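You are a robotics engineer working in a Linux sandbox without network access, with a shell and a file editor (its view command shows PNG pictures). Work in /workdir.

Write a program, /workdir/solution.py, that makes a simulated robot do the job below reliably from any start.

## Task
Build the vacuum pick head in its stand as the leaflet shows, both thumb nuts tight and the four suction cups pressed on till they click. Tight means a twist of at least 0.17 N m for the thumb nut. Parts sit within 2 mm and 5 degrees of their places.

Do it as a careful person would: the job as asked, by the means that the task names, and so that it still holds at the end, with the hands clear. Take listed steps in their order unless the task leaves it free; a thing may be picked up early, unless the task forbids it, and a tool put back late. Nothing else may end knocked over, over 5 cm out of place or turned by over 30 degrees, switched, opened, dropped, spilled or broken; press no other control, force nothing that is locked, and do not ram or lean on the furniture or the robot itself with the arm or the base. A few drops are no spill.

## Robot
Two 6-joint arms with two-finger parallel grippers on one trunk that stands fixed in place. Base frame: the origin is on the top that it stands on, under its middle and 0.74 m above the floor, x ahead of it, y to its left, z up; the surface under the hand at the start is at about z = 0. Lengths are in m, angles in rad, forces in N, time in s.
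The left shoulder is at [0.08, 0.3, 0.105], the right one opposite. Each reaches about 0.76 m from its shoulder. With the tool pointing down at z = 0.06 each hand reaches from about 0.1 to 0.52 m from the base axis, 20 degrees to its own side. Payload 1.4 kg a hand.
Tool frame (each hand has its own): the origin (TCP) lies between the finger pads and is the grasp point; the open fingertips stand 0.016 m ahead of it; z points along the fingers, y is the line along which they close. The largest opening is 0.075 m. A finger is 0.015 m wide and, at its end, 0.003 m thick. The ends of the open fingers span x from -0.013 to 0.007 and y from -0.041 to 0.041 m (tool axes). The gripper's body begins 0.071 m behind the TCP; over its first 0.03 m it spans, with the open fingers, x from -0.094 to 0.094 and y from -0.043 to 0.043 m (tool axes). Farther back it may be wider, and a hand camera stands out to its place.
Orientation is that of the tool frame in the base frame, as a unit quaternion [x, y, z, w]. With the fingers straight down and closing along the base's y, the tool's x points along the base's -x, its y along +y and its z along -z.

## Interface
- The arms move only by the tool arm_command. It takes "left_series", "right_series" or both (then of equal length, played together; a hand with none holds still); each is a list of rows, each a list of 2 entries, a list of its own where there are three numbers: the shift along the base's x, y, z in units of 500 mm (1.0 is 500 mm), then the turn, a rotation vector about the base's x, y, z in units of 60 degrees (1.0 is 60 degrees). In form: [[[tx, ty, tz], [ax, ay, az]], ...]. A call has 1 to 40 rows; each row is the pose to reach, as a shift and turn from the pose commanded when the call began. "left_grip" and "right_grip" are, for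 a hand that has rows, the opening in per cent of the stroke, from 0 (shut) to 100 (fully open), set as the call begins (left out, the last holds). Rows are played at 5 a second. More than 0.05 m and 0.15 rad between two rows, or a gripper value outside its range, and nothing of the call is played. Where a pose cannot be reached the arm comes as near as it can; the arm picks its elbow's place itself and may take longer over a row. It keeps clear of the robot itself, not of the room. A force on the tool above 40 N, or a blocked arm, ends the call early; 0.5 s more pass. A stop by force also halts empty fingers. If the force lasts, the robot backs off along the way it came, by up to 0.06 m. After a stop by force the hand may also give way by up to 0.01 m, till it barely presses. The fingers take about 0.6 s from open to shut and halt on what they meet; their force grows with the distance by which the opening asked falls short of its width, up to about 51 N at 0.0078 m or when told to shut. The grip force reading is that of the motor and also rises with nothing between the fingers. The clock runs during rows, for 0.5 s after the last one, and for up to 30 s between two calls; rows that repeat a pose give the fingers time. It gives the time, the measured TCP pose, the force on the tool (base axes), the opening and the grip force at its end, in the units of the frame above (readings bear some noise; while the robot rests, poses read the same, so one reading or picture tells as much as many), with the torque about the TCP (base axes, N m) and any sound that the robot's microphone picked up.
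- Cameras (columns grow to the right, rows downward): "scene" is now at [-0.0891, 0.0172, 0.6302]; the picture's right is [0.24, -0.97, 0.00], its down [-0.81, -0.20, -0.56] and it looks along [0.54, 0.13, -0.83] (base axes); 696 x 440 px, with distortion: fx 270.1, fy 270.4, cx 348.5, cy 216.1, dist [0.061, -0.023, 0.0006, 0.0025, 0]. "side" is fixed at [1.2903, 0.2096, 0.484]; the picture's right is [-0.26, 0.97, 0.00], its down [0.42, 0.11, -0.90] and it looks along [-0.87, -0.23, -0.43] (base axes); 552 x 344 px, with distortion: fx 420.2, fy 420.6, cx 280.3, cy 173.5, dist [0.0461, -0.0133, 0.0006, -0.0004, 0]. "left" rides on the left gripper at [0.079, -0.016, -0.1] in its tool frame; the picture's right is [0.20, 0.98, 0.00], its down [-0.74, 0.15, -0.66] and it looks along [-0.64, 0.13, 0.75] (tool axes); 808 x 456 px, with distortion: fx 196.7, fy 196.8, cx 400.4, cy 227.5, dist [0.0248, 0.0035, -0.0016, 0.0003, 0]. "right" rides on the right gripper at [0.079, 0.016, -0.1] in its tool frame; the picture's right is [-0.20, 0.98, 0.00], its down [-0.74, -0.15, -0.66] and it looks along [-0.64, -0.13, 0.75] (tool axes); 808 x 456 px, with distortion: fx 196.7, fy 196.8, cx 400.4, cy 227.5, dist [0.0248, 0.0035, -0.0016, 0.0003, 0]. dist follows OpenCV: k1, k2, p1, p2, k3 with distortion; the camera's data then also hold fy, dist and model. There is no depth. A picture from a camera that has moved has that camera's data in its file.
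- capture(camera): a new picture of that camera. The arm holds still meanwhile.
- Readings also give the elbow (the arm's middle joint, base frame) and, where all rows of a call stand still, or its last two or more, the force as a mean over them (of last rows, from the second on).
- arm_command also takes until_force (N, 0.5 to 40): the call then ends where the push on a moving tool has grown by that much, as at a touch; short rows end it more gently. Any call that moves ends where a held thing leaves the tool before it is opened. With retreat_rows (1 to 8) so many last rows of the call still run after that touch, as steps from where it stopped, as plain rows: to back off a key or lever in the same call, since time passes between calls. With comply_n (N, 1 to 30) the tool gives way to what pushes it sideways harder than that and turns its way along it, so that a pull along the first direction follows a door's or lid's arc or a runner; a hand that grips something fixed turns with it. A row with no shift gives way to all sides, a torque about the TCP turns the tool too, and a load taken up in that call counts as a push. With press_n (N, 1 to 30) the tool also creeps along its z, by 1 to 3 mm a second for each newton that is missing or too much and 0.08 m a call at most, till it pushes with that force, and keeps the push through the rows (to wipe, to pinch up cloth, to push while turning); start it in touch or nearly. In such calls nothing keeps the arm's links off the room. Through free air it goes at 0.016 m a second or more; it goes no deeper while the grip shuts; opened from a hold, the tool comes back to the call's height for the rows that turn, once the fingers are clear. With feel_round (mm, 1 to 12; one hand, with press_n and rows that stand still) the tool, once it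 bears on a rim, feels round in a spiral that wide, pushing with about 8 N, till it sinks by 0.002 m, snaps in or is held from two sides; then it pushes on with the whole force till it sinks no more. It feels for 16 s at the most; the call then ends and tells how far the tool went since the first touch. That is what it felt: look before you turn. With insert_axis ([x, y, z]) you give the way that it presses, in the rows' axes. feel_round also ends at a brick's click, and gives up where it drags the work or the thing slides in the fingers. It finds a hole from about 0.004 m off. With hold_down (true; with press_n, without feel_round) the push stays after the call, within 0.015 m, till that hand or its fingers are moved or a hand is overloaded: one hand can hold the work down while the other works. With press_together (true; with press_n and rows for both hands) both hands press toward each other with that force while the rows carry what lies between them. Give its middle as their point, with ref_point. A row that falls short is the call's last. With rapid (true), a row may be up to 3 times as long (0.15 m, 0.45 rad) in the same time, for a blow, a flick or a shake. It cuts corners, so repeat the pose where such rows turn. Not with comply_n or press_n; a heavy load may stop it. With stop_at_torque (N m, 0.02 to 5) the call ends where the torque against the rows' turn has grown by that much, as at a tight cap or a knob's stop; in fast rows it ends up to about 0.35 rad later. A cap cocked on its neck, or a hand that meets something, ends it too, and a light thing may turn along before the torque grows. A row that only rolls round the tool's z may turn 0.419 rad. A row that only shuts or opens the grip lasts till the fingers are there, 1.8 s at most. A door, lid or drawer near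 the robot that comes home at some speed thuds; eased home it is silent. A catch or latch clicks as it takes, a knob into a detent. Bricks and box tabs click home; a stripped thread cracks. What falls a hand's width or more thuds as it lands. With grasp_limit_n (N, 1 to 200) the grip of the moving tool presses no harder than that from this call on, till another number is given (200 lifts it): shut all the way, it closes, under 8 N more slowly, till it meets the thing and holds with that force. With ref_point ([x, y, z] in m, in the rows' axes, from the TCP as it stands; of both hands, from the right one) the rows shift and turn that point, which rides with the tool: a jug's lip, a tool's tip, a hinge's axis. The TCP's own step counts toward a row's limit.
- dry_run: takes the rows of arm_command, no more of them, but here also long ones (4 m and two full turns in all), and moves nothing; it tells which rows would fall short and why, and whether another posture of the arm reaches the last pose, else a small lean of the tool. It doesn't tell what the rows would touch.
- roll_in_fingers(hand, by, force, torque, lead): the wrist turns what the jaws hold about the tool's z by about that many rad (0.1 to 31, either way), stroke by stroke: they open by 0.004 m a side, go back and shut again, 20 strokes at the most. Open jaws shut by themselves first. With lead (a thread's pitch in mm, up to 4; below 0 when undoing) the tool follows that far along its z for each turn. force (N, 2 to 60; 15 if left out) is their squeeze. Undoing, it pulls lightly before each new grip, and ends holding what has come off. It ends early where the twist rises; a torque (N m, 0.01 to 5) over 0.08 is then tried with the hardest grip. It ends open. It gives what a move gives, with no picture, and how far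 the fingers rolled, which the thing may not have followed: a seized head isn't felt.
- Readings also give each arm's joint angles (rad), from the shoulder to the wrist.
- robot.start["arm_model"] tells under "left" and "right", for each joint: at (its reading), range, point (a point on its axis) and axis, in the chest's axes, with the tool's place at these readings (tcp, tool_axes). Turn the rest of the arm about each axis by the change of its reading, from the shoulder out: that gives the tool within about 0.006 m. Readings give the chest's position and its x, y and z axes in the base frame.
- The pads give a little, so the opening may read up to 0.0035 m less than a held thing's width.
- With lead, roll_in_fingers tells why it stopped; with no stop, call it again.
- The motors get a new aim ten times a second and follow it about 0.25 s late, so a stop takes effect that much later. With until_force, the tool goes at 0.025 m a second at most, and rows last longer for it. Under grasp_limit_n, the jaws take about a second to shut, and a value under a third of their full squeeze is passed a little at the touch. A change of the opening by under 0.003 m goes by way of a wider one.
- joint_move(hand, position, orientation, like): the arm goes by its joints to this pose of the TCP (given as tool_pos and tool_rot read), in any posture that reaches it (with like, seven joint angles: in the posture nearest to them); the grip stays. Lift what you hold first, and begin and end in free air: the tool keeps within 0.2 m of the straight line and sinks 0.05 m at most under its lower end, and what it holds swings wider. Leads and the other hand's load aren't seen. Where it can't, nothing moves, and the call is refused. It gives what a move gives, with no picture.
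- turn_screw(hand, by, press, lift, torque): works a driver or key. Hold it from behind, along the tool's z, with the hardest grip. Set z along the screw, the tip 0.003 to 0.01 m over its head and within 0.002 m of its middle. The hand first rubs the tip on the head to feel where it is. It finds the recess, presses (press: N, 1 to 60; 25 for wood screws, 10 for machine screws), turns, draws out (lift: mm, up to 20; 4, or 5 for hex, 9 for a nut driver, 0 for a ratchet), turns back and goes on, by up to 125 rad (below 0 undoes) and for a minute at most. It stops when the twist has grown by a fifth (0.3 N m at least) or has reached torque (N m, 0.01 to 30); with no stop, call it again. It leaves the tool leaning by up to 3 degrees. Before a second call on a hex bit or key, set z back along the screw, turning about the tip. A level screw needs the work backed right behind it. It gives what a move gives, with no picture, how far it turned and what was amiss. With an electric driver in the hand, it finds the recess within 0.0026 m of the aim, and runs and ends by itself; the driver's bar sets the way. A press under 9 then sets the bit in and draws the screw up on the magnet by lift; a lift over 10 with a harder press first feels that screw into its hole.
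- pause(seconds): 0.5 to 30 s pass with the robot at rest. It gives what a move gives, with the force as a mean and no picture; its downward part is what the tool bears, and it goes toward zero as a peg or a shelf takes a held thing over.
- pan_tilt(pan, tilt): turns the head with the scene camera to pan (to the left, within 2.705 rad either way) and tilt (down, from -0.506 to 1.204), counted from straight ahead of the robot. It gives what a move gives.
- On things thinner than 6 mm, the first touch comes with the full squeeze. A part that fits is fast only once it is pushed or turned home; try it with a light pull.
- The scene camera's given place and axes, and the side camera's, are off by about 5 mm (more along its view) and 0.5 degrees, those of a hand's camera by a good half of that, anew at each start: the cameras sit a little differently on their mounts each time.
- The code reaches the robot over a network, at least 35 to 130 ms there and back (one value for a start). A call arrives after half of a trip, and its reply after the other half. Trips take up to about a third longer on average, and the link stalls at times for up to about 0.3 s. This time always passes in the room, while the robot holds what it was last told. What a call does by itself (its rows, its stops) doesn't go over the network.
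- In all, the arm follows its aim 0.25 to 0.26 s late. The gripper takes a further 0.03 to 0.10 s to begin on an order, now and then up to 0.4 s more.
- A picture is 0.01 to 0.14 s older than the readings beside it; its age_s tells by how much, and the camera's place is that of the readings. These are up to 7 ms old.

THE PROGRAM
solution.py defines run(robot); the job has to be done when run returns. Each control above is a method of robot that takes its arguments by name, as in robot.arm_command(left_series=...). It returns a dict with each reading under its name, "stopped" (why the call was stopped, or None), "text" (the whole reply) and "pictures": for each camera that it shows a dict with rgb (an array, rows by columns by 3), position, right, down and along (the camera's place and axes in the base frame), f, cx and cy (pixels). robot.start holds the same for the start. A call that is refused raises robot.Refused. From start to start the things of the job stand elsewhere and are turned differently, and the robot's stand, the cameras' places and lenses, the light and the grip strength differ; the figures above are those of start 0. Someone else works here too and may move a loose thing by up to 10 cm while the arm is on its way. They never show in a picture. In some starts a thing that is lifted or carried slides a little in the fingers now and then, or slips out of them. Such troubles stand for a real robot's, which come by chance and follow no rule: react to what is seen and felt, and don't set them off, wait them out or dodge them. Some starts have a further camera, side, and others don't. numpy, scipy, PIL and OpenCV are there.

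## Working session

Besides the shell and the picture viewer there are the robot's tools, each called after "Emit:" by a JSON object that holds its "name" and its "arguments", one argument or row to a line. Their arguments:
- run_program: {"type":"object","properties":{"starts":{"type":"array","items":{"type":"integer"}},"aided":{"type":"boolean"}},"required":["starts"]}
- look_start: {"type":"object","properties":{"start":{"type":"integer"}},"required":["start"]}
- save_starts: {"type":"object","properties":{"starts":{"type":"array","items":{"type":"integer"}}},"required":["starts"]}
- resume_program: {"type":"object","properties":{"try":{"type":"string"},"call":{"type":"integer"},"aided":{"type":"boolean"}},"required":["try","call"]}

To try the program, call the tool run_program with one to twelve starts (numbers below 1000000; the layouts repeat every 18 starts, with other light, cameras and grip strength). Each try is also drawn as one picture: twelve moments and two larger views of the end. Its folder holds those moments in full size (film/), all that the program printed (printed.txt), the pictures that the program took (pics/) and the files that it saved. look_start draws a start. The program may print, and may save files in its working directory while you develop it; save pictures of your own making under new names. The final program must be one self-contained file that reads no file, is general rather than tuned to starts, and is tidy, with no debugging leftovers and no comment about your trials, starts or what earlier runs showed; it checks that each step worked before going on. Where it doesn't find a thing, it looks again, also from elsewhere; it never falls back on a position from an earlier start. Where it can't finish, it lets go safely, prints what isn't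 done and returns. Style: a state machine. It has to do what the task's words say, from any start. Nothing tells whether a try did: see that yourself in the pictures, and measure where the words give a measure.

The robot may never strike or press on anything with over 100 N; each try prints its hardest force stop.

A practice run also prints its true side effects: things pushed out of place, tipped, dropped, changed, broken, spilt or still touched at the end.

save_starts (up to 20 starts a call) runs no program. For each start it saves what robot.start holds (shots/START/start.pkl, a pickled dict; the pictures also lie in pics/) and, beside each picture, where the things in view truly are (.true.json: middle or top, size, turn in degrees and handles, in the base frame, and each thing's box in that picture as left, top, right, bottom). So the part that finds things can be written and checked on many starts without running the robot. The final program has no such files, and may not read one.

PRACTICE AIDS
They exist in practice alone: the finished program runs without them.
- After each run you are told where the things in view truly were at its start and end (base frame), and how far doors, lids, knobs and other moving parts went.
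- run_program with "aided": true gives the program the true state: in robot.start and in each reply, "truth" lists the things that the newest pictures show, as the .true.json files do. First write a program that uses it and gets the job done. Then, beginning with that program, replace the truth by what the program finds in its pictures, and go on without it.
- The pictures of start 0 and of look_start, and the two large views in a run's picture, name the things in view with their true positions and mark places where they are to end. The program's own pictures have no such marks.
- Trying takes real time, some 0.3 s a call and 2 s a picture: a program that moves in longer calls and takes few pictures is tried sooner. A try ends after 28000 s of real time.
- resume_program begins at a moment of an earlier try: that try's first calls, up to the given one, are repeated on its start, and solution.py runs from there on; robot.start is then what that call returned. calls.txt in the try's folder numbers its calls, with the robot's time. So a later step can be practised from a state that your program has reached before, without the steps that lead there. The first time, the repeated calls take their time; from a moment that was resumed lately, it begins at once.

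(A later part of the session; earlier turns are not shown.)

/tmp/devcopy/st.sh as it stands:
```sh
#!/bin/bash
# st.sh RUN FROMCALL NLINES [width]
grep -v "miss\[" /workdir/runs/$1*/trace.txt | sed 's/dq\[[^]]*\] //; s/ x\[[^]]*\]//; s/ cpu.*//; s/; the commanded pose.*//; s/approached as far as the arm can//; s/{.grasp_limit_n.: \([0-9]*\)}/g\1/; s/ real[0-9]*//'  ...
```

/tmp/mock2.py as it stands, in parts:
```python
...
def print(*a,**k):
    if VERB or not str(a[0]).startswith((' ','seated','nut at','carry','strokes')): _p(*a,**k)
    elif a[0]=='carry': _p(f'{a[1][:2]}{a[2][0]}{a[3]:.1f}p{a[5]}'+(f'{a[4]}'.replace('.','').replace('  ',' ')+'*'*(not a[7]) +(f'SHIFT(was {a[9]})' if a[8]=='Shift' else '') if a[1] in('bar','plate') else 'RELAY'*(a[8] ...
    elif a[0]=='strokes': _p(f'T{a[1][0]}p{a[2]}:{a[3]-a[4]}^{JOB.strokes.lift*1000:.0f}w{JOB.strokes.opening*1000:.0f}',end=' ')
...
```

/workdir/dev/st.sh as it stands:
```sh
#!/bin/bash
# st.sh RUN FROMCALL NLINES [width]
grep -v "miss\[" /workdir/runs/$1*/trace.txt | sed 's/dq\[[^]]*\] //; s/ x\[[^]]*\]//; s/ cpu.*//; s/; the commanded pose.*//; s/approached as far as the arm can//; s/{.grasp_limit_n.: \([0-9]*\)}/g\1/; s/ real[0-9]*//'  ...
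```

Emit:
{"name": "run_program", "arguments": {
  "starts": [182,187,189,194,193,183,185],
  "aided": true
}}

```text
start 182: the program ran to its end; ended at 344 s after 232 calls; force stops 0; side effects: none; picture: runs/032_start182/film.png
truly, at the start (base frame, m): vacuum bar middle [0.7, 0.446, 0.045], turned -152.0 degrees; keeper plate middle [0.6, 0.55, 0.018], turned -97.0 degrees; cup stem middle [0.368, 0.058, 0.036], turned -120.0 degrees; cup stem middle [0.343, 0.014, 0.036], turned -120.0 degrees; cup stem middle [0.318, -0.029, 0.036], turned -120.0 degrees; cup stem middle [0.293, -0.072, 0.036], turned -120.0 degrees; suction cup middle [0.31, 0.102, 0.021], turned -137.0 degrees; suction cup middle [0.274, 0.067, 0.021], turned -137.0 degrees; suction cup middle [0.237, 0.033, 0.021], turned -137.0 degrees; suction cup middle [0.201, -0.001, 0.021], turned -137.0 degrees; thumb nut middle [0.122, 0.228, 0.008], turned -36.0 degrees; thumb nut middle [0.137, -0.027, 0.008], turned -67.0 degrees; peg board middle [0.255, 0.05, 0.008], turned -137.0 degrees; stem block middle [0.331, -0.007, 0.01], turned -120.0 degrees; plate rest middle [0.6, 0.55, 0.007], turned -97.0 degrees; bar rest middle [0.7, 0.446, 0.017], turned -152.0 degrees
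truly, at the end (base frame, m): vacuum bar middle [0.4, 0.266, 0.056], turned -135.0 degrees; keeper plate middle [0.6, 0.55, 0.018], turned -97.0 degrees; cup stem middle [0.368, 0.058, 0.036], turned -120.0 degrees; cup stem middle [0.343, 0.014, 0.036], turned -120.0 degrees; cup stem middle [0.318, -0.029, 0.036], turned -120.0 degrees; cup stem middle [0.293, -0.072, 0.036], turned -120.0 degrees; suction cup middle [0.31, 0.102, 0.021], turned -137.0 degrees; suction cup middle [0.274, 0.067, 0.021], turned -137.0 degrees; suction cup middle [0.237, 0.033, 0.021], turned -137.0 degrees; suction cup middle [0.201, -0.001, 0.021], turned -137.0 degrees; thumb nut middle [0.122, 0.228, 0.008], turned -36.0 degrees; thumb nut middle [0.337, 0.203, 0.094], turned -172.0 degrees; peg board middle [0.255, 0.05, 0.008], turned -137.0 degrees; stem block middle [0.331, -0.007, 0.01], turned -120.0 degrees; leaflet middle [0.636, 0.003, 0.133], turned -135.0 degrees
bring: stopped in row 10 (left hand): the held thing left the tool; the commanded pose is now the measured one
insert: dropped on purpose
=== END None #232 t344 real481

start 187: the program ran to its end; ended at 297 s after 199 calls; force stops 0; side effects: none; picture: runs/032_start187/film.png
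truly, at the start (base frame, m): vacuum bar middle [0.623, 0.506, 0.045], turned -111.0 degrees; keeper plate middle [0.513, 0.629, 0.018], turned -154.0 degrees; cup stem middle [0.269, 0.042, 0.036], turned -151.0 degrees; cup stem middle [0.225, 0.018, 0.036], turned -151.0 degrees; cup stem middle [0.181, -0.006, 0.036], turned -151.0 degrees; cup stem middle [0.137, -0.03, 0.036], turned -151.0 degrees; suction cup middle [0.19, 0.16, 0.021], turned -138.0 degrees; suction cup middle [0.153, 0.126, 0.021], turned -138.0 degrees; suction cup middle [0.116, 0.093, 0.021], turned -138.0 degrees; suction cup middle [0.079, 0.059, 0.021], turned -138.0 degrees; thumb nut middle [0.094, 0.189, 0.008], turned -72.0 degrees; thumb nut middle [-0.013, 0.222, 0.008], turned -52.0 degrees; leaflet middle [0.453, 0.014, 0.133], turned -135.0 degrees; stem block middle [0.203, 0.006, 0.01], turned -151.0 degrees; bar rest middle [0.623, 0.506, 0.017], turned -111.0 degrees; peg board middle [0.135, 0.109, 0.008], turned -138.0 degrees
truly, at the end (base frame, m): vacuum bar middle [0.329, 0.336, 0.056], turned -135.0 degrees; keeper plate middle [0.513, 0.629, 0.018], turned -154.0 degrees; cup stem middle [0.269, 0.042, 0.036], turned -151.0 degrees; cup stem middle [0.225, 0.018, 0.036], turned -151.0 degrees; cup stem middle [0.181, -0.006, 0.036], turned -151.0 degrees; cup stem middle [0.137, -0.03, 0.036], turned -151.0 degrees; suction cup middle [0.19, 0.16, 0.021], turned -138.0 degrees; suction cup middle [0.153, 0.126, 0.021], turned -138.0 degrees; suction cup middle [0.116, 0.093, 0.021], turned -138.0 degrees; suction cup middle [0.079, 0.059, 0.021], turned -138.0 degrees; thumb nut middle [0.267, 0.274, 0.094], turned -177.0 degrees; thumb nut middle [-0.013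, 0.222, 0.008], turned -52.0 degrees; peg board middle [0.135, 0.109, 0.008], turned -138.0 degrees; stem block middle [0.203, 0.006, 0.01], turned -151.0 degrees; leaflet middle [0.453, 0.014, 0.133], turned -135.0 degrees
insert: dropped on purpose
=== END None #199 t297 real431

start 189: the program ran to its end; ended at 684 s after 338 calls; force stops 0; side effects: none; picture: runs/032_start189/film.png
truly, at the start (base frame, m): vacuum bar middle [0.377, 0.284, 0.045], turned -91.0 degrees; keeper plate middle [0.233, 0.31, 0.018], turned -93.0 degrees; cup stem middle [0.298, -0.146, 0.036], turned -81.0 degrees; cup stem middle [0.306, -0.196, 0.036], turned -81.0 degrees; cup stem middle [0.315, -0.245, 0.036], turned -81.0 degrees; cup stem middle [0.323, -0.294, 0.036], turned -81.0 degrees; suction cup middle [0.23, -0.203, 0.021], turned -101.0 degrees; suction cup middle [0.221, -0.252, 0.021], turned -101.0 degrees; suction cup middle [0.211, -0.301, 0.021], turned -101.0 degrees; suction cup middle [0.202, -0.35, 0.021], turned -101.0 degrees; thumb nut middle [0.136, -0.106, 0.008], turned 31.0 degrees; thumb nut middle [0.03, -0.183, 0.008], turned 2.0 degrees; bar rest middle [0.377, 0.284, 0.017], turned -91.0 degrees; stem block middle [0.31, -0.22, 0.01], turned -81.0 degrees; plate rest middle [0.233, 0.31, 0.007], turned -93.0 degrees; peg board middle [0.216, -0.277, 0.008], turned -101.0 degrees
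truly, at the end (base frame, m): vacuum bar middle [0.195, 0.07, 0.056], turned 90.0 degrees; keeper plate middle [0.233, 0.31, 0.018], turned -93.0 degrees; cup stem middle [0.298, -0.146, 0.036], turned -81.0 degrees; cup stem middle [0.306, -0.196, 0.036], turned -81.0 degrees; cup stem middle [0.315, -0.245, 0.036], turned -81.0 degrees; cup stem middle [0.323, -0.294, 0.036], turned -81.0 degrees; suction cup middle [0.23, -0.203, 0.021], turned -101.0 degrees; suction cup middle [0.221, -0.252, 0.021], turned -101.0 degrees; suction cup middle [0.211, -0.301, 0.021], turned -101.0 degrees; suction cup middle [0.202, -0.35, 0.021], turned -101.0 degrees; thumb nut middle [0.188, -0.005, 0.078], turned -166.0 degrees; thumb nut middle [0.03, -0.183, 0.008], turned 2.0 degrees; peg board middle [0.216, -0.277, 0.008], turned -101.0 degrees; stem block middle [0.31, -0.22, 0.01], turned -81.0 degrees; plate rest middle [0.233, 0.31, 0.007], turned -93.0 degrees; leaflet middle [0.546, -0.041, 0.133], turned -88.0 degrees
insert: dropped on purpose
release: the nut isn't where it was thought to be
approach: the nut isn't where it was thought to be
approach: the nut isn't where it was thought to be
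choose: no hand can carry the nut
approach: the nut isn't where it was thought to be
approach: the nut isn't where it was thought to be
approach: the nut isn't where it was thought to be
approach: the nut isn't where it was thought to be
approach: the nut isn't where it was thought to be
Not done: 4 stem to fit, 1 plate to fit, 2 nut to fit, 4 cup to fit, 2 nut to tighten
=== END None #338 t684 real852

start 194: the program ran to its end; ended at 290 s after 215 calls; force stops 0; side effects: none; picture: runs/032_start194/film.png
truly, at the start (base frame, m): vacuum bar middle [0.347, 0.26, 0.045], turned -65.0 degrees; keeper plate middle [0.162, 0.366, 0.018], turned -96.0 degrees; cup stem middle [0.345, -0.126, 0.036], turned -74.0 degrees; cup stem middle [0.359, -0.174, 0.036], turned -74.0 degrees; cup stem middle [0.373, -0.222, 0.036], turned -74.0 degrees; cup stem middle [0.387, -0.27, 0.036], turned -74.0 degrees; suction cup middle [0.264, -0.13, 0.021], turned -96.0 degrees; suction cup middle [0.259, -0.179, 0.021], turned -96.0 degrees; suction cup middle [0.255, -0.229, 0.021], turned -96.0 degrees; suction cup middle [0.25, -0.279, 0.021], turned -96.0 degrees; thumb nut middle [0.085, -0.177, 0.008], turned 4.0 degrees; thumb nut middle [0.169, -0.29, 0.008], turned 1.0 degrees; bar rest middle [0.347, 0.26, 0.017], turned -65.0 degrees; stem block middle [0.366, -0.198, 0.01], turned -74.0 degrees; peg board middle [0.257, -0.204, 0.008], turned -96.0 degrees; plate rest middle [0.162, 0.366, 0.007], turned -96.0 degrees
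truly, at the end (base frame, m): vacuum bar middle [0.195, 0.07, 0.056], turned -90.0 degrees; keeper plate middle [0.162, 0.366, 0.018], turned -96.0 degrees; cup stem middle [0.345, -0.126, 0.036], turned -74.0 degrees; cup stem middle [0.359, -0.174, 0.036], turned -74.0 degrees; cup stem middle [0.373, -0.222, 0.036], turned -74.0 degrees; cup stem middle [0.387, -0.27, 0.036], turned -74.0 degrees; suction cup middle [0.264, -0.13, 0.021], turned -96.0 degrees; suction cup middle [0.259, -0.179, 0.021], turned -96.0 degrees; suction cup middle [0.255, -0.229, 0.021], turned -96.0 degrees; suction cup middle [0.25, -0.279, 0.021], turned -96.0 degrees; thumb nut middle [0.195, -0.018, 0.094], turned 54.0 degrees; thumb nut middle [0.273, 0.004, 0.011], turned 25.0 degrees; peg board middle [0.257, -0.204, 0.008], turned -96.0 degrees; stem block middle [0.366, -0.198, 0.01], turned -74.0 degrees; bar rest middle [0.347, 0.26, 0.017], turned -65.0 degrees; leaflet middle [0.556, 0.018, 0.133], turned -82.0 degrees
insert: dropped on purpose
=== END None #215 t290 real443

start 193: the program ran to its end; ended at 285 s after 191 calls; force stops 0; side effects: none; picture: runs/032_start193/film.png
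truly, at the start (base frame, m): vacuum bar middle [0.364, 0.275, 0.045], turned -92.0 degrees; keeper plate middle [0.203, 0.397, 0.018], turned -77.0 degrees; cup stem middle [0.344, -0.183, 0.036], turned -104.0 degrees; cup stem middle [0.332, -0.231, 0.036], turned -104.0 degrees; cup stem middle [0.319, -0.28, 0.036], turned -104.0 degrees; cup stem middle [0.307, -0.328, 0.036], turned -104.0 degrees; suction cup middle [0.232, -0.136, 0.021], turned -94.0 degrees; suction cup middle [0.228, -0.185, 0.021], turned -94.0 degrees; suction cup middle [0.224, -0.235, 0.021], turned -94.0 degrees; suction cup middle [0.22, -0.285, 0.021], turned -94.0 degrees; thumb nut middle [0.097, -0.138, 0.008], turned 13.0 degrees; thumb nut middle [0.031, -0.143, 0.008], turned 9.0 degrees; bar rest middle [0.364, 0.275, 0.017], turned -92.0 degrees; stem block middle [0.325, -0.255, 0.01], turned -104.0 degrees; peg board middle [0.226, -0.21, 0.008], turned -94.0 degrees; plate rest middle [0.203, 0.397, 0.007], turned -77.0 degrees
truly, at the end (base frame, m): vacuum bar middle [0.195, 0.07, 0.056], turned 90.0 degrees; keeper plate middle [0.203, 0.397, 0.018], turned -77.0 degrees; cup stem middle [0.344, -0.183, 0.036], turned -104.0 degrees; cup stem middle [0.332, -0.231, 0.036], turned -104.0 degrees; cup stem middle [0.319, -0.28, 0.036], turned -104.0 degrees; cup stem middle [0.307, -0.328, 0.036], turned -104.0 degrees; suction cup middle [0.232, -0.136, 0.021], turned -94.0 degrees; suction cup middle [0.228, -0.185, 0.021], turned -94.0 degrees; suction cup middle [0.224, -0.235, 0.021], turned -94.0 degrees; suction cup middle [0.22, -0.285, 0.021], turned -94.0 degrees; thumb nut middle [0.195, -0.018, 0.094], turned 11.0 degrees; thumb nut middle [0.282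, -0.078, 0.011], turned -74.0 degrees; peg board middle [0.226, -0.21, 0.008], turned -94.0 degrees; stem block middle [0.325, -0.255, 0.01], turned -104.0 degrees; plate rest middle [0.203, 0.397, 0.007], turned -77.0 degrees; leaflet middle [0.554, -0.001, 0.133], turned -91.0 degrees
insert: dropped on purpose
=== END None #191 t285 real403

start 183: the program ran to its end; ended at 315 s after 208 calls; force stops 0; side effects: none; picture: runs/032_start183/film.png
truly, at the start (base frame, m): vacuum bar middle [0.654, 0.398, 0.045], turned -149.0 degrees; keeper plate middle [0.521, 0.525, 0.018], turned -113.0 degrees; cup stem middle [0.388, 0.082, 0.036], turned -118.0 degrees; cup stem middle [0.365, 0.038, 0.036], turned -118.0 degrees; cup stem middle [0.341, -0.006, 0.036], turned -118.0 degrees; cup stem middle [0.318, -0.051, 0.036], turned -118.0 degrees; suction cup middle [0.27, 0.085, 0.021], turned -141.0 degrees; suction cup middle [0.231, 0.053, 0.021], turned -141.0 degrees; suction cup middle [0.193, 0.021, 0.021], turned -141.0 degrees; suction cup middle [0.154, -0.01, 0.021], turned -141.0 degrees; thumb nut middle [0.13, 0.152, 0.008], turned -64.0 degrees; thumb nut middle [0.048, 0.134, 0.008], turned -30.0 degrees; plate rest middle [0.521, 0.525, 0.007], turned -113.0 degrees; bar rest middle [0.654, 0.398, 0.017], turned -149.0 degrees; stem block middle [0.353, 0.016, 0.01], turned -118.0 degrees; leaflet middle [0.639, 0.064, 0.133], turned -135.0 degrees
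truly, at the end (base frame, m): vacuum bar middle [0.399, 0.265, 0.056], turned -135.0 degrees; keeper plate middle [0.521, 0.525, 0.018], turned -113.0 degrees; cup stem middle [0.388, 0.082, 0.036], turned -118.0 degrees; cup stem middle [0.365, 0.038, 0.036], turned -118.0 degrees; cup stem middle [0.341, -0.006, 0.036], turned -118.0 degrees; cup stem middle [0.318, -0.051, 0.036], turned -118.0 degrees; suction cup middle [0.27, 0.085, 0.021], turned -141.0 degrees; suction cup middle [0.231, 0.053, 0.021], turned -141.0 degrees; suction cup middle [0.193, 0.021, 0.021], turned -141.0 degrees; suction cup middle [0.154, -0.01, 0.021], turned -141.0 degrees; thumb nut middle [0.13, 0.152, 0.008], turned -64.0 degrees; thumb nut middle [0.337, 0.203, 0.094], turned 57.0 degrees; stem block middle [0.353, 0.016, 0.01], turned -118.0 degrees; peg board middle [0.212, 0.037, 0.008], turned -141.0 degrees; leaflet middle [0.639, 0.064, 0.133], turned -135.0 degrees; plate rest middle [0.521, 0.525, 0.007], turned -113.0 degrees
insert: dropped on purpose
approach: the nut isn't where it was thought to be
=== END None #208 t315 real433

start 185: the program ran to its end; ended at 280 s after 199 calls; force stops 0; side effects: none; picture: runs/032_start185/film.png
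truly, at the start (base frame, m): vacuum bar middle [0.67, 0.365, 0.045], turned -158.0 degrees; keeper plate middle [0.51, 0.501, 0.018], turned -118.0 degrees; cup stem middle [0.394, 0.047, 0.036], turned -146.0 degrees; cup stem middle [0.353, 0.019, 0.036], turned -146.0 degrees; cup stem middle [0.311, -0.009, 0.036], turned -146.0 degrees; cup stem middle [0.27, -0.037, 0.036], turned -146.0 degrees; suction cup middle [0.279, 0.111, 0.021], turned -142.0 degrees; suction cup middle [0.239, 0.08, 0.021], turned -142.0 degrees; suction cup middle [0.2, 0.049, 0.021], turned -142.0 degrees; suction cup middle [0.161, 0.018, 0.021], turned -142.0 degrees; thumb nut middle [0.174, 0.108, 0.008], turned -33.0 degrees; thumb nut middle [0.083, 0.059, 0.008], turned -43.0 degrees; plate rest middle [0.51, 0.501, 0.007], turned -118.0 degrees; bar rest middle [0.67, 0.365, 0.017], turned -158.0 degrees; peg board middle [0.22, 0.065, 0.008], turned -142.0 degrees; stem block middle [0.332, 0.005, 0.01], turned -146.0 degrees
truly, at the end (base frame, m): vacuum bar middle [0.399, 0.265, 0.056], turned -135.0 degrees; keeper plate middle [0.51, 0.501, 0.018], turned -118.0 degrees; cup stem middle [0.394, 0.047, 0.036], turned -146.0 degrees; cup stem middle [0.353, 0.019, 0.036], turned -146.0 degrees; cup stem middle [0.311, -0.009, 0.036], turned -146.0 degrees; cup stem middle [0.27, -0.037, 0.036], turned -146.0 degrees; suction cup middle [0.279, 0.111, 0.021], turned -142.0 degrees; suction cup middle [0.239, 0.08, 0.021], turned -142.0 degrees; suction cup middle [0.2, 0.049, 0.021], turned -142.0 degrees; suction cup middle [0.161, 0.018, 0.021], turned -142.0 degrees; thumb nut middle [0.337, 0.203, 0.094], turned -166.0 degrees; thumb nut middle [0.083,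 0.059, 0.008], turned -43.0 degrees; peg board middle [0.22, 0.065, 0.008], turned -142.0 degrees; stem block middle [0.332, 0.005, 0.01], turned -146.0 degrees; leaflet middle [0.639, 0.013, 0.133], turned -120.0 degrees; plate rest middle [0.51, 0.501, 0.007], turned -118.0 degrees
insert: dropped on purpose
=== END None #199 t280 real432
```

```bash
cd /workdir/runs && for r in 032_*; do echo == $r; grep -h "WIG\|DROP\|^carry nut\|  lies" $r/trace.txt | sed -E 's/true\[[-0-9]* [-0-9]* ([0-9]*)\] yaw[-0-9.]* /Z\1 /g; s/err\[[^]]*\]//g; s/\(([0-9.]*), ([0-9]*)\.[0-9]*\),?/\1:\2/g' | cut -c1-170; done; grep -n "left the tool" -B12 -A14 032_start182/trace.txt | cut -c1-170 | grep -v "miss\["
```

```text
== 032_start182
carry nut left 2.15 [0. 0. 6.] -15 0.0 True Carry 3.3
 WIG pitch -15 off (0, 0) h 7.7  Z101 tilt1  lee 6.2 h 7.8  Z101 tilt2 
 WIG pitch -15 off 0:3 h 7.3  Z101 tilt2  lee 6.7 h 7.4  Z101 tilt1 
 WIG pitch -15 off (0, 0) h 0.7  Z94 tilt0  lee 2.5 h 0.6  Z94 tilt0 
 WIG pitch -15 off (3.5, 0) h 6.5  Z101 tilt3  lee 8.8 h 6.9  Z101 tilt3 
 WIG pitch -15 off (0, 0) h 0.0  Z94 tilt0  lee 1.9 h -0.1  Z94 tilt0 
 WIG pitch -15 off (-2.5, -2.5) h 6.3  Z101 tilt2  lee 8.2 h 6.4  Z101 tilt2 
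 DROP 0 1.581145260962444
carry nut left 1.49 [0. 0. 6.] 10 0.0 True Carry 1.5
  lies [0.29:16 0.95:58 0.43:26 0.4:26 0.42:27 0.64:41 0.53:33 0.6:36 0.59:37 0.62:40 0.44:28 0.32:20 0.63:38]
carry nut left 2.13 [0. 0. 6.] 35 0.7 True Carry 2.1
== 032_start183
carry nut left 2.12 [0. 0. 6.] -25 0.0 True Carry 2.1
 WIG pitch -25 off (0, 0) h -0.8  Z94 tilt0  lee 2.9 h -0.6  Z95 tilt0 
 WIG pitch -25 off 0:3 h 5.8  Z101 tilt0  lee 6.9 h 5.9  Z101 tilt0 
 WIG pitch -25 off (0, 0) h -1.0  Z94 tilt0  lee 2.5 h -0.8  Z95 tilt0 
 WIG pitch -25 off (3.5, 0) h 5.5  Z101 tilt1  lee 13.7 h 5.8  Z101 tilt1 
 WIG pitch -25 off (0, 0) h 5.8  Z101 tilt2  lee 10.0 h 6.0  Z101 tilt2 
 WIG pitch -25 off (-2.5, -2.5) h 5.8  Z101 tilt2  lee 11.2 h 6.0  Z101 tilt2 
 DROP 160 0.7950874963815069
carry nut left 1.61 [0. 0. 6.] 10 0.0 True Carry 1.6
  lies [0.22:12 0.37:23 0.7:43 0.25:14 0.45:26 0.71:43 0.3:20 0.55:34 0.56:34 0.5:29 0.47:27 0.41:22 0.4:23]
carry nut right 3.32 [0. 0. 6.] 65 1.4 True Carry 3.3
carry nut right 3.33 [0. 0. 6.] 65 1.4 True Carry 3.3
carry nut left 1.61 [0. 0. 6.] 10 0.0 True Carry 1.6
  lies [0.96:55 0.35:21 0.73:47 0.79:49 0.84:47 0.72:41 0.73:46 0.22:14 0.59:37 0.26:14 0.45:26 0.59:35 0.57:35]
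== 032_start185
carry nut left 1.96 [0. 0. 6.] -25 0.0 True Carry 2.0
 WIG pitch -25 off (0, 0) h 0.1  Z94 tilt0  lee 2.0 h -0.0  Z95 tilt0 
 WIG pitch -25 off 0:3 h 7.7  Z101 tilt2  lee 9.9 h 8.6  Z102 tilt2 
 WIG pitch -25 off (0, 0) h 8.1  Z101 tilt2  lee 2.9 h 6.8  Z100 tilt2 
 WIG pitch -25 off (3.5, 0) h 7.7  Z101 tilt2  lee 7.5 h 7.9  Z101 tilt2 
 WIG pitch -25 off (0, 0) h 1.2  Z94 tilt0  lee 1.4 h 1.0  Z94 tilt0 
 WIG pitch -25 off (-2.5, -2.5) h 7.9  Z101 tilt2  lee 6.6 h 7.9  Z101 tilt2 
 DROP 140 1.2941550294937503
carry nut left 1.77 [0. 0. 6.] 10 0.0 True Carry 1.8
  lies [0.69:38 0.49:27 0.35:20 0.4:24 0.72:45 0.87:55 0.87:54 0.71:43 0.77:44 0.69:39 0.8:49 0.71:45 0.49:28]
carry nut right 2.92 [0. 0. 6.] 59 1.3 True Carry 2.9
carry nut right 2.95 [0. 0. 6.] 59 1.3 True Carry 2.9
== 032_start187
carry nut left 6.4 [0. 0. 6.] -10 1.3 True Carry 7.5
 WIG pitch -10 off (0, 0) h -0.1  Z95 tilt0  lee 2.9 h 0.1  Z95 tilt1 
 WIG pitch -10 off 0:3 h 6.2  Z101 tilt1  lee 9.2 h 6.6  Z101 tilt1 
 WIG pitch -10 off (0, 0) h 0.0  Z95 tilt0  lee 3.4 h 0.3  Z95 tilt0 
 WIG pitch -10 off (3.5, 0) h 6.5  Z101 tilt1  lee 7.1 h 6.7  Z101 tilt1 
 WIG pitch -10 off (0, 0) h 6.4  Z101 tilt2  lee 10.5 h 6.7  Z101 tilt2 
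 WIG pitch -10 off (-2.5, -2.5) h 6.3  Z101 tilt1  lee 9.4 h 4.0  Z99 tilt2 
 DROP 80 1.3858610367558075
carry nut left 1.79 [0. 0. 6.] 10 0.0 True Carry 1.8
  lies [0.66:40 0.5:32 0.87:56 0.54:36 0.91:55 0.61:37 0.76:50 0.79:53 0.64:42 0.54:35 0.49:29 0.53:34 0.47:30]
carry nut left 3.78 [0. 0. 6.] 68 1.5 True Carry 3.8
== 032_start189
carry nut right 1.9 [0. 0. 6.] -20 0.0 True Carry 5.8
carry nut right 1.91 [0. 0. 6.] -20 0.0 True Carry 5.7
 WIG pitch -20 off (0, 0) h 2.9  Z94 tilt0  lee 1.6 h 4.0  Z95 tilt1 
 WIG pitch -20 off 0:3 h 10.0  Z101 tilt0  lee 7.4 h 7.8  Z98 tilt1 
 WIG pitch -20 off (0, 0) h 3.8  Z94 tilt0  lee 1.4 h 4.1  Z95 tilt0 
 WIG pitch -20 off (3.5, 0) h 10.1  Z101 tilt1  lee 6.7 h 10.3  Z101 tilt1 
 WIG pitch -20 off (0, 0) h 4.5  Z94 tilt0  lee 2.1 h 4.6  Z95 tilt1 
 WIG pitch -20 off (-2.5, -2.5) h 10.2  Z101 tilt1  lee 7.1 h 10.3  Z101 tilt0 
 DROP 300 1.0719289722334282
carry nut left 1.71 [0. 0. 6.] 10 0.0 True Carry 1.7
  lies [0.54:28 0.4:23 0.38:22 0.5:31 0.45:24 0.3:16 0.4:23 0.62:37 0.55:33 0.33:20 0.82:46 0.79:45 0.42:24]
carry nut left 2.38 [0. 0. 6.] 45 0.9 True Carry 2.4
carry nut right 1.28 [0. 0. 6.] 10 0.0 True Carry 1.3
carry nut left 1.5 [0. 0. 6.] 10 0.0 True Carry 1.5
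carry nut left 2.51 [0. 0. 6.] 35 0.7 True Carry 2.5
  lies [0.13:5 0.2:9 0.0:0 0.06:3 0.09:4 0.06:3 0.0:0 0.17:8 0.29:13 0.08:3 0.23:10 0.06:2 0.27:13]
carry nut left 3.03 [0. 0. 6.] 40 0.8 True Carry 3.0
  lies [0.24:22 0.26:23 0.22:20 0.16:10 0.12:10 0.14:10 0.09:6 0.1:8 0.11:9 0.15:12 0.21:16 0.15:11 0.14:11]
carry nut left 3.04 [0. 0. 6.] 40 0.8 True Carry 3.0
  lies [0.11:8 0.0:0 0.23:19 0.14:10 0.13:11 0.04:3 0.16:13 0.22:13 0.29:18 0.17:11 0.23:16 0.03:3 0.03:3]
carry nut left 3.2 [0. 0. 6.] 45 1.2 True Carry 3.2
  lies [0.53:25 0.24:9 0.49:19 0.48:25 0.39:17 0.46:23 0.4:16 0.36:14 0.52:19 0.43:19 0.39:17 0.25:11 0.27:13]
carry nut left 3.83 [0. 0. 6.] 45 1.2 True Carry 3.8
  lies [0.14:10 0.19:10 0.2:8 0.22:12 0.22:13 0.13:7 0.18:9 0.17:8 0.27:13 0.24:11 0.27:13 0.26:12 0.23:12]
== 032_start193
carry nut right 2.7 [0. 0. 6.] -25 0.0 True Carry 2.7
carry nut right 2.72 [0. 0. 6.] -25 0.0 True Carry 2.7
 WIG pitch -25 off (0, 0) h 0.0  Z94 tilt0  lee 1.4 h 0.2  Z95 tilt1 
 WIG pitch -25 off 0:3 h 7.0  Z101 tilt1  lee 8.4 h 7.2  Z101 tilt1 
 WIG pitch -25 off (0, 0) h 0.2  Z95 tilt0  lee 1.4 h 0.4  Z95 tilt1 
 WIG pitch -25 off (3.5, 0) h 6.9  Z101 tilt2  lee 7.2 h 7.2  Z101 tilt2 
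 WIG pitch -25 off (0, 0) h 0.9  Z95 tilt1  lee 1.7 h 0.9  Z95 tilt1 
 WIG pitch -25 off (-2.5, -2.5) h 7.1  Z101 tilt2  lee 6.0 h 7.4  Z101 tilt2 
 DROP 240 0.8483219833017956
carry nut right 2.18 [0. 0. 6.] 5 0.1 True Carry 2.2
  lies [0.81:45 0.57:35 0.41:24 0.37:21 0.48:29 0.5:31 0.63:38 0.57:30 0.61:37 0.62:38 0.68:42 0.54:34 0.5:31]
== 032_start194
carry nut right 2.16 [0. 0. 6.] -20 0.0 True Carry 2.2
carry nut right 2.2 [0. 0. 6.] -20 0.0 True Carry 2.2
 WIG pitch -20 off (0, 0) h 0.6  Z94 tilt0  lee 1.9 h 0.7  Z95 tilt0 
 WIG pitch -20 off 0:3 h 6.7  Z101 tilt0  lee 6.8 h 2.7  Z97 tilt1 
 WIG pitch -20 off (0, 0) h 6.3  Z101 tilt1  lee 1.5 h 3.8  Z99 tilt1 
 WIG pitch -20 off (3.5, 0) h 6.0  Z101 tilt1  lee 8.0 h 6.1  Z101 tilt1 
 WIG pitch -20 off (0, 0) h -0.8  Z94 tilt0  lee 1.2 h -0.6  Z95 tilt0 
 WIG pitch -20 off (-2.5, -2.5) h 5.3  Z101 tilt0  lee 12.4 h 5.5  Z101 tilt0 
 DROP 160 1.1892300208050917
carry nut left 4.61 [0. 0. 6.] 45 0.9 True Carry 4.6
  lies [0.94:77 0.71:58 0.72:58 0.73:52 0.77:57 0.72:59 0.75:63 0.55:44 0.54:46 0.57:49 0.65:63 0.54:35 0.57:44]
35-      sees bar s0.85 at[697.4 434.4 34.0] up[0.0 0.0] yaw26.6 x[-0.2 0.2 0.0 0.0 0.0 1.1] true[700 446 45] yaw-152.0 tilt0 err[-2.6 -11.6 0.0]
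36-  #19 t41 l n3 p[691.4 431.1 50.5] dq[1 5 -8 -7 7 1] lag[-4 14 18 -24 11 -9] F[3 0 2] w48.2
37-      nudge[-1.9 -1.6 -2.6] -> [0.4 0.1 -1.6] [0.4 0.0 0.2]
38-=== take #19 t41 real51
39-  #20 t43 l n4 p[691.4 431.7 47.0] dq[-0 1 14 -16 3 0] lag[-4 14 4 -7 8 -9] F[2 0 3] w36.1 {'grasp_limit_n': 200}
40-  #21 LOOK l False sup0.69 z3.7 jump[-0.9 0.2 0.1][0.1 -0.0 0.1] ba0.5 ba0.6 cpu0.1
41-      sees bar s0.57 at[697.4 434.4 34.0] up[0.0 0.0] yaw26.6 x[-0.2 0.2 0.0 0.0 0.0 1.1] true[700 447 45] yaw-152.0 tilt0 err[-2.6 -12.6 0.0]
42-  #22 t45 l n8 p[677.8 426.5 82.6] dq[11 -76 -5 93 6 14] lag[5 -67 -53 -50 22 6] F[1 0 -9] w35.9
44-  #23 LOOK l True sup0.82 z4.7 jump[-0.8 0.3 -3.4][-0.2 0.3 -0.0] ba0.7 ba0.9 cpu0.1
45-      held bar s0.86 at[683.6 430.3 67.5] up[0.3 -0.2] yaw26.8 x[0.4 -0.0 1.6 -3.9 -13.3 -7.1] true[685 442 76] yaw-152.0 tilt1 err[-1.4 -11.7 2.5]
46-=== bring #23 t45 real63
47:  #24 arm_command !! stopped in row 10 (left hand): the held thing left the tool; the commanded pose is now the measured one ['stopped in row 10 (left hand): the held 
48:bring: stopped in row 10 (left hand): the held thing left the tool; the commanded pose is now the measured one
49-=== recover #24 t48 real66
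50-=== miss #25 t49 real66
51-  #26 t50 l n2 p[661.2 382.1 209.2] dq[1 -12 -1 -22 2 -0] lag[1 -26 -12 -14 8 -0] F[3 1 -1] w47.6 {'grasp_limit_n': 200}
52-  #27 LOOK l True sup0.89 z2.6 jump[-0.6 -0.0 0.3][-0.0 -0.1 0.0]  cpu0.2
53-      sees bar s0.86 at[683.1 432.6 34.0] up[0.0 0.0] yaw27.6 x[-12.5 9.1 0.0 0.0 0.0 -25.8] true[685 444 45] yaw-151.0 tilt0 err[-1.9 -11.4 0.0]
54-=== withdraw #28 t50 real70
55-  #29 t52 l n1 p[662.1 382.2 210.5] dq[-0 5 -8 -2 -1 2] lag[1 -25 -8 -8 9 -0] F[5 -0 -1] w47.6
56-  #30 t54 l n2 p[662.2 382.2 210.7] dq[-0 -0 -0 -0 0 -0] lag[1 -24 -8 -8 9 -0] F[5 1 1] w49.8 {'grasp_limit_n': 200}
57-=== survey #30 t54 real72
58-  #31 t61 l n29 p[14.1 590.6 201.0] dq[-1675 -619 492 875 -330 -232] lag[-2 -12 6 12 -9 -6] F[-1 6 3] w49.8
59-  plate rest 1.74 [0.599 0.545] 82
60-  board 1.69 [0.251 0.053] 42
61-  block 1.77 [ 0.324 -0.005] 59
62-  bar rest 1.7 [0.695 0.436] 30
```

```bash
cd /workdir/dev && grep -n "===" ../runs/032_start189/trace.txt | sed -n '18,36p' | tr '\n' ' '; n=$(grep -n "carry nut left 2.38" ../runs/032_start189/trace.txt | cut -d: -f1); sed -n "$n,+62p" ../runs/032_start189/trace.txt | grep -v "miss\[" | sed 's/dq\[[^]]*\] //; s/lag\[[^]]*\] //; s/ cpu.*//' | cut -c1-190
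```

```text
333:=== recover #157 t241 real352 334:=== withdraw #157 t241 real352 338:=== survey #160 t245 real355 345:=== choose #162 t251 real362 347:=== approach #162 t251 real362 350:=== choose #165 t265 real378 352:=== approach #165 t265 real380 364:=== take #171 t276 real393 372:=== bring #175 t280 real401 380:=== insert #179 t288 real417 459:=== release #210 t324 real471 468:=== recover #215 t328 real478 469:=== withdraw #215 t328 real478 473:=== survey #218 t333 real481 479:=== choose #221 t344 real489 481:=== approach #221 t344 real489 486:=== recover #223 t351 real495 487:=== withdraw #223 t351 real495 490:=== survey #225 t353 real497 carry nut left 2.38 [0. 0. 6.] 45 0.9 True Carry 2.4
=== approach #165 t265 real380
  #166 t271 l n9 p[316.1 35.4 87.4] F[-6 7 -2] w35.9
  #167 LOOK l True sup0.80 z4.2 jump[1.5 0.7 1.7][-0.0 -0.7 0.1] nu0.8
      sees nut s0.78 at[316.0 44.0 5.5] up[9.3 -41.2] yaw4.0 x[-0.7 5.7 5.5 807.6 181.9 -0.7] true[314 41 11] yaw-179.0 tilt48 err[3.3 -2.8 -0.1]
  #168 t274 l n6 p[316.5 33.6 43.6] F[0 -2 2] w35.9
  #169 LOOK l True sup0.71 z2.8 jump[0.5 0.5 0.6][-0.0 -0.1 -0.2] ba0.8 nu0.7
      sees nut s0.74 at[315.9 43.7 5.5] up[9.6 -41.0] yaw4.1 x[-0.8 5.4 5.5 804.7 188.3 -1.3] true[314 41 11] yaw-179.0 tilt48 err[3.2 -3.0 -0.1]
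  #170 t276 l n5 p[318.3 33.3 24.7] F[0 -1 4] w35.9
  #171 LOOK l True sup0.73 z2.1 jump[0.2 0.6 -0.1][-0.0 0.0 0.2] st0.6 ba0.8 nu0.7
      sees nut s0.68 at[315.7 43.6 5.5] up[9.7 -40.9] yaw4.2 x[-1.0 5.2 5.5 801.2 191.5 -1.2] true[314 41 11] yaw-179.0 tilt48 err[3.0 -3.2 -0.1]
=== take #171 t276 real393
  #172 t278 l n4 p[318.3 33.1 24.2] F[-2 -1 4] w22.6 {'grasp_limit_n': 30}
  #173 LOOK l True sup0.73 z2.2 jump[-0.0 0.3 -0.1][-0.0 0.1 0.1] st0.5 ba0.9 nu0.6
      sees nut s0.62 at[315.7 43.5 5.5] up[9.8 -40.9] yaw4.2 x[-1.0 5.2 5.5 801.5 191.9 -1.3] true[314 41 11] yaw-179.0 tilt48 err[3.1 -3.2 -0.1]
  #174 t280 l n6 p[316.9 34.9 47.2] F[-1 -1 -4] w22.6
  #175 LOOK l True sup0.72 z2.0 jump[0.9 0.5 0.0][0.0 -0.2 -0.0] ba0.8 nu0.8
      held nut s0.78 at[315.0 45.7 29.0] up[9.8 -41.0] yaw4.3 x[-0.0 0.4 0.2 -1.2 -0.4 0.2] true[314 43 33] yaw-179.0 tilt48 err[2.4 -3.0 1.5]
=== bring #175 t280 real401
  #176 t286 l n20 p[194.5 -14.0 131.0] F[1 0 4] w22.5
  #177 LOOK l True sup0.69 z3.9 jump[-0.2 1.1 -1.8][0.4 0.3 0.3] ba0.8 nu0.6
      held nut s0.57 at[196.9 -18.5 108.3] up[0.4 -0.7] yaw12.8 x[0.1 0.1 -0.4 -2.7 -1.0 0.6] true[195 -15 117] yaw-174.0 tilt2 err[1.9 -3.6 -0.7]
  #178 t288 l n4 p[193.9 -14.9 120.9] F[1 0 2] w22.5
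  #179 LOOK l True sup0.68 z3.8 jump[-0.1 0.8 -0.4][0.2 0.0 0.0] ba0.7 nu0.7
      held nut s0.73 at[197.2 -22.1 98.8] up[2.2 -3.4] yaw12.5 x[0.5 -2.1 -1.3 61.3 23.2 0.6] true[194 -16 109] yaw-174.0 tilt2 err[3.5 -6.6 -2.2]
=== insert #179 t288 real417
  #180 t291 l n5 p[193.0 -12.1 118.5] F[3 -4 3] w22.5
      nudge[0.7 -1.5 2.1] -> [0.2 -0.2 0.5] [1.6 1.1 -0.3]
  #181 LOOK l True sup0.69 z3.1 jump[-0.2 1.6 -0.3][0.2 0.1 0.1] ba0.7 nu0.7
      held nut s0.72 at[197.2 -20.5 96.6] up[1.7 -2.5] yaw12.2 x[0.8 -3.5 -1.6 76.5 28.0 1.1] true[193 -14 106] yaw-174.0 tilt1 err[4.4 -6.8 -1.5]
  #182 t293 l n5 p[191.8 -9.9 114.0] F[2 -4 2] w22.5
      nudge[0.6 0.2 4.0] -> [-0.2 0.3 0.1] [1.2 1.2 -0.4]
   push 0 0.0 [7.]
  #183 t295 l n5 p[191.8 -10.8 112.7] F[2 -4 3] w22.5
      nudge[-0.2 0.3 4.0] -> [-0.1 -1.1 2.9] [-0.0 0.7 -0.5]
   push 0 0.0 [5.9]
  #184 t296 l n3 p[192.0 -10.5 112.2] F[-0 2 2] w22.5
      nudge[-0.1 -1.1 4.0] -> [0.1 -0.7 3.5] [0.1 0.6 -0.6]
   push 0 0.0 [5.4]
  #185 t297 l n2 p[192.1 -10.5 112.3] F[2 -1 5] w22.5
   push 2 0.0 [5.6]
  #186 t298 l n2 p[192.2 -10.3 111.7] F[2 1 8] w22.5
   push 4 0.0 [5.1]
  #187 LOOK l True sup0.72 z5.7 jump[-0.4 0.0 -0.5][0.1 -0.1 0.1] ba0.7 nu0.7
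      held nut s0.74 at[197.4 -21.8 90.1] up[-0.1 0.0] yaw12.7 x[1.0 -4.2 -1.9 81.9 32.4 1.7] true[193 -13 101] yaw-174.0 tilt4 err[4.4 -8.8 -2.9]
  depth [4.4]
  #188 t300 l n4 p[190.7 -7.6 121.2] F[-1 -1 -5] w22.5
  #189 LOOK l True sup0.67 z2.4 jump[-0.5 1.2 -1.0][0.3 0.1 -0.0] ba0.7 nu0.7
      held nut s0.71 at[195.8 -18.3 99.0] up[0.4 -0.5] yaw12.4 x[1.0 -4.7 -1.8 85.3 35.0 1.5] true[191 -10 109] yaw-174.0 tilt4 err[4.9 -8.4 -2.0]
  spot [0.  0.6 0. ]
  #190 t302 l n3 p[190.7 -7.9 118.0] F[-4 4 -2] w22.4
      nudge[-0.8 1.4 2.4] -> [-0.4 -0.0 0.1] [0.7 0.5 -0.1]
  #191 LOOK l True sup0.69 z1.7 jump[-0.1 0.8 0.3][0.1 0.0 -0.0] ba0.8 nu0.8
      held nut s0.77 at[196.3 -18.1 95.0] up[0.6 -1.1] yaw12.6 x[1.3 -3.8 -3.8 90.9 34.1 6.0] true[191 -10 105] yaw-173.0 tilt4 err[5.4 -8.3 -2.0]
  #192 t304 l n3 p[191.3 -9.2 119.5] F[-2 1 -1] w22.4
      nudge[-0.3 1.6 -0.7] -> [0.4 -0.7 0.6] [0.6 0.5 -0.0]
  #193 t305 l n3 p[191.5 -9.7 116.5] F[-2 2 -2] w22.4
      nudge[0.4 -0.7 4.0] -> [0.4 -1.0 1.0] [1.0 0.8 0.1]
```

```bash
cd /workdir/dev && ./st.sh 032_start189 203 34 190 | grep -v nudge
```

```text
  #203 t316 l n2 p[190.3 -6.8 120.4] lag[-3 11 -14 7 -6 -10] F[-2 2 -2] w22.4
  #204 t317 l n3 p[190.5 -7.1 117.7] lag[-3 10 -13 4 -6 -9] F[-3 2 -1] w22.4
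   push 0 0.0 [8.9]
  #205 t318 l n3 p[190.6 -7.3 116.6] lag[-3 15 -13 5 -6 10] F[-2 1 0] w22.4
   push 0 0.0 [7.7]
  #206 t320 l n5 p[189.3 -6.1 112.8] lag[-2 -11 14 -31 -3 9] F[1 -3 2] w22.4
   push 0 0.0 [4.1]
  #207 t321 l n4 p[189.6 -6.5 109.0] lag[-1 9 10 -29 16 9] F[-1 -0 3] w22.4
   push 0 0.0 [0.1]
  #208 t323 l n5 p[189.4 -6.1 108.5] lag[10 -3 18 -36 24 7] F[2 -2 4] w22.4
   push 0 0.0 [-0.2]
  #209 t324 l n2 p[189.0 -5.8 107.8] lag[6 10 22 6 14 9] F[2 0 6] w22.4
   push 2 0.0 [-0.5]
  #210 LOOK l True sup0.74 z3.0 jump[-0.2 1.0 -0.7][0.2 -0.1 0.1] st0.7 ba0.8 nu0.7
      held nut s0.70 at[195.9 -18.2 84.4] up[-0.0 0.3] yaw12.9 true[190 -8 95] yaw-173.0 tilt6 err[5.9 -10.1 -2.6]
  depth [-1.3]
=== release #210 t324
  #211 t325 l n1 p[189.1 -5.4 107.1] lag[4 5 11 7 12 9] F[-0 2 2] w22.4
  #212 t326 l n2 p[189.1 -5.3 107.0] lag[5 5 11 6 12 9] F[1 0 2] w34.5 g200
  #213 LOOK l False sup0.67 z2.5 jump[-0.2 0.5 0.1][0.0 0.0 0.0] st0.7 ba0.7 nu0.5
      sees nut s0.52 at[196.6 -20.0 85.7] up[0.1 0.0] yaw-90.7 true[188 -5 78] yaw-166.0 tilt48 err[8.6 -15.0 15.7]
  #214 t328 l n6 p[188.9 -4.6 132.8] lag[-2 -9 -18 11 -0 -3] F[-1 0 -4] w34.5
  #215 LOOK l False sup0.69 z5.0 jump[-0.1 0.6 0.1][0.0 0.0 0.0] ba0.7 nu0.5
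      sees nut s0.52 at[196.6 -20.0 85.7] up[0.1 0.0] yaw-90.7 true[188 -5 78] yaw-166.0 tilt48 err[8.6 -15.0 15.7]
release: the nut isn't where it was thought to be
=== recover #215 t328
=== withdraw #215 t328
  #216 t330 l n1 p[189.0 -4.4 133.6] lag[-2 -6 -14 11 -0 -3] F[0 -1 -2] w34.5
```

```bash
cd /workdir/runs/032_start189 && python3 -c "
import cv2,numpy as np,glob
ims=[cv2.imread(f'ov{n:04d}.jpg') for n in (177,179,187,209,211,215) if glob.glob(f'ov{n:04d}.jpg')]
print(len(ims),sorted(glob.glob('ov02[01]*')))
ims=[cv2.resize(i[100:400,310:710],None,fx=1.3,fy=1.3) for i in ims]
while len(ims)<6: ims.append(ims[-1]*0)
cv2.imwrite('/tmp/a.png',np.vstack([np.hstack(ims[:3]),np.hstack(ims[3:])]))"
```

```text
4 ['ov0200.jpg', 'ov0202.jpg', 'ov0210.jpg', 'ov0213.jpg', 'ov0215.jpg']
```

View /tmp/a.png

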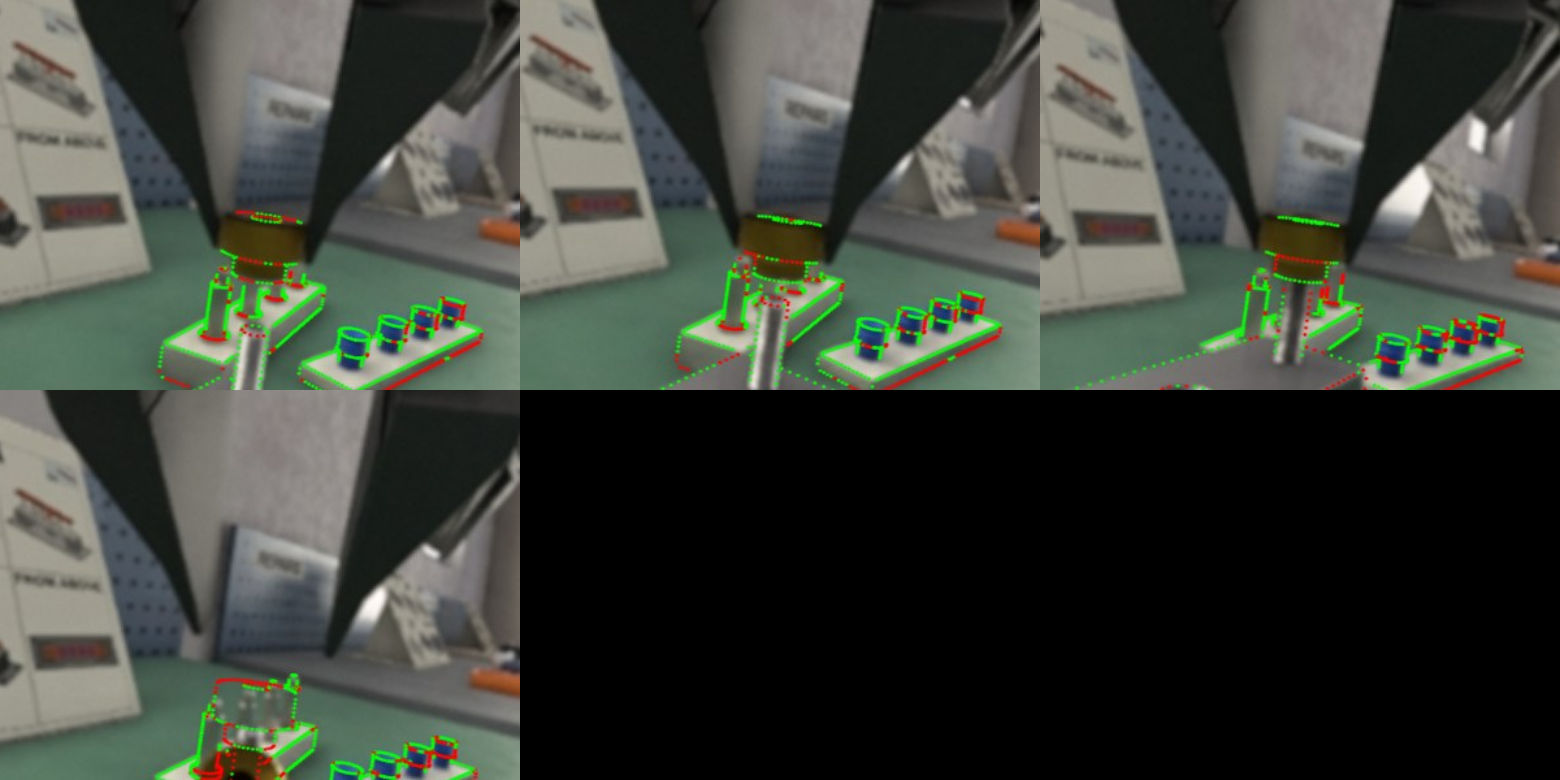

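```bash
cd /workdir/runs && for r in 032_*; do echo == $r; awk '/DROP/{s=1} s' $r/trace.txt | grep -m3 "^  nut " ; done; awk '/DROP/{s=1} s' 032_start183/trace.txt | grep "sees nut\|^===\|lies\|^carry" | sed 's/ x\[[^]]*\]//' | head -24 | cut -c1-150
```

```text
== 032_start182
  nut 1.64 [0.119 0.228] 0
  nut 1.5 [0.165 0.119] 0
== 032_start183
  nut 1.57 [0.208 0.119] 0
  nut 1.57 [0.127 0.153] 0
  nut 1.58 [0.21  0.119] 0
== 032_start185
  nut 1.61 [0.2   0.124] 0
  nut 1.58 [0.079 0.059] 0
== 032_start187
  nut 1.56 [-0.01   0.225] 0
  nut 1.42 [0.246 0.199] 0
== 032_start189
  nut 1.67 [ 0.032 -0.182] 0
  nut 1.53 [0.317 0.038] 0
  nut 1.66 [ 0.032 -0.181] 0
== 032_start193
  nut 1.63 [ 0.094 -0.146] 0
  nut 1.63 [ 0.281 -0.086] 0
== 032_start194
  nut 1.58 [ 0.086 -0.182] 0
  nut 1.3 [ 0.275 -0.002] 0
  nut 1.52 [ 0.276 -0.001] 0
=== recover #157 t204 real309
=== withdraw #157 t204 real309
=== survey #160 t208 real311
=== choose #163 t218 real322
carry nut left 1.61 [0. 0. 6.] 10 0.0 True Carry 1.6
=== approach #163 t218 real323
  lies [(0.22, 12.28), (0.37, 23.61), (0.7, 43.93), (0.25, 14.51), (0.45, 26.17), (0.71, 43.05), (0.3, 20.3), (0.55, 34.77), (0.56, 34.52), (0.5, 29.0
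=== choose #166 t232 real335
carry nut right 3.32 [0. 0. 6.] 65 1.4 True Carry 3.3
=== scout #166 t232 real336
=== choose #170 t252 real352
carry nut right 3.33 [0. 0. 6.] 65 1.4 True Carry 3.3
=== approach #170 t252 real353
      sees nut s0.55 at[215.1 110.9 5.5] up[-27.0 42.6] yaw15.7 true[211 118 8] yaw-12.0 tilt0 err[0.3 -1.2 1.3]
=== recover #172 t257 real360
=== withdraw #172 t257 real360
=== survey #175 t261 real363
=== choose #177 t267 real371
carry nut left 1.61 [0. 0. 6.] 10 0.0 True Carry 1.6
=== approach #177 t267 real371
  lies [(0.96, 55.22), (0.35, 21.02), (0.73, 47.28), (0.79, 49.21), (0.84, 47.92), (0.72, 41.04), (0.73, 46.81), (0.22, 14.21), (0.59, 37.43), (0.26, 
      sees nut s0.98 at[209.7 118.8 -0.0] up[0.0 0.0] yaw0.0 true[211 118 8] yaw-12.0 tilt0 err[-1.3 0.8 0.0]
      sees nut s0.96 at[209.7 118.7 -0.0] up[0.0 0.0] yaw0.0 true[211 118 8] yaw-12.0 tilt0 err[-1.3 0.7 0.0]
      sees nut s0.89 at[209.7 118.7 -0.0] up[0.0 0.0] yaw0.0 true[211 118 8] yaw-12.0 tilt0 err[-1.3 0.7 0.0]
```

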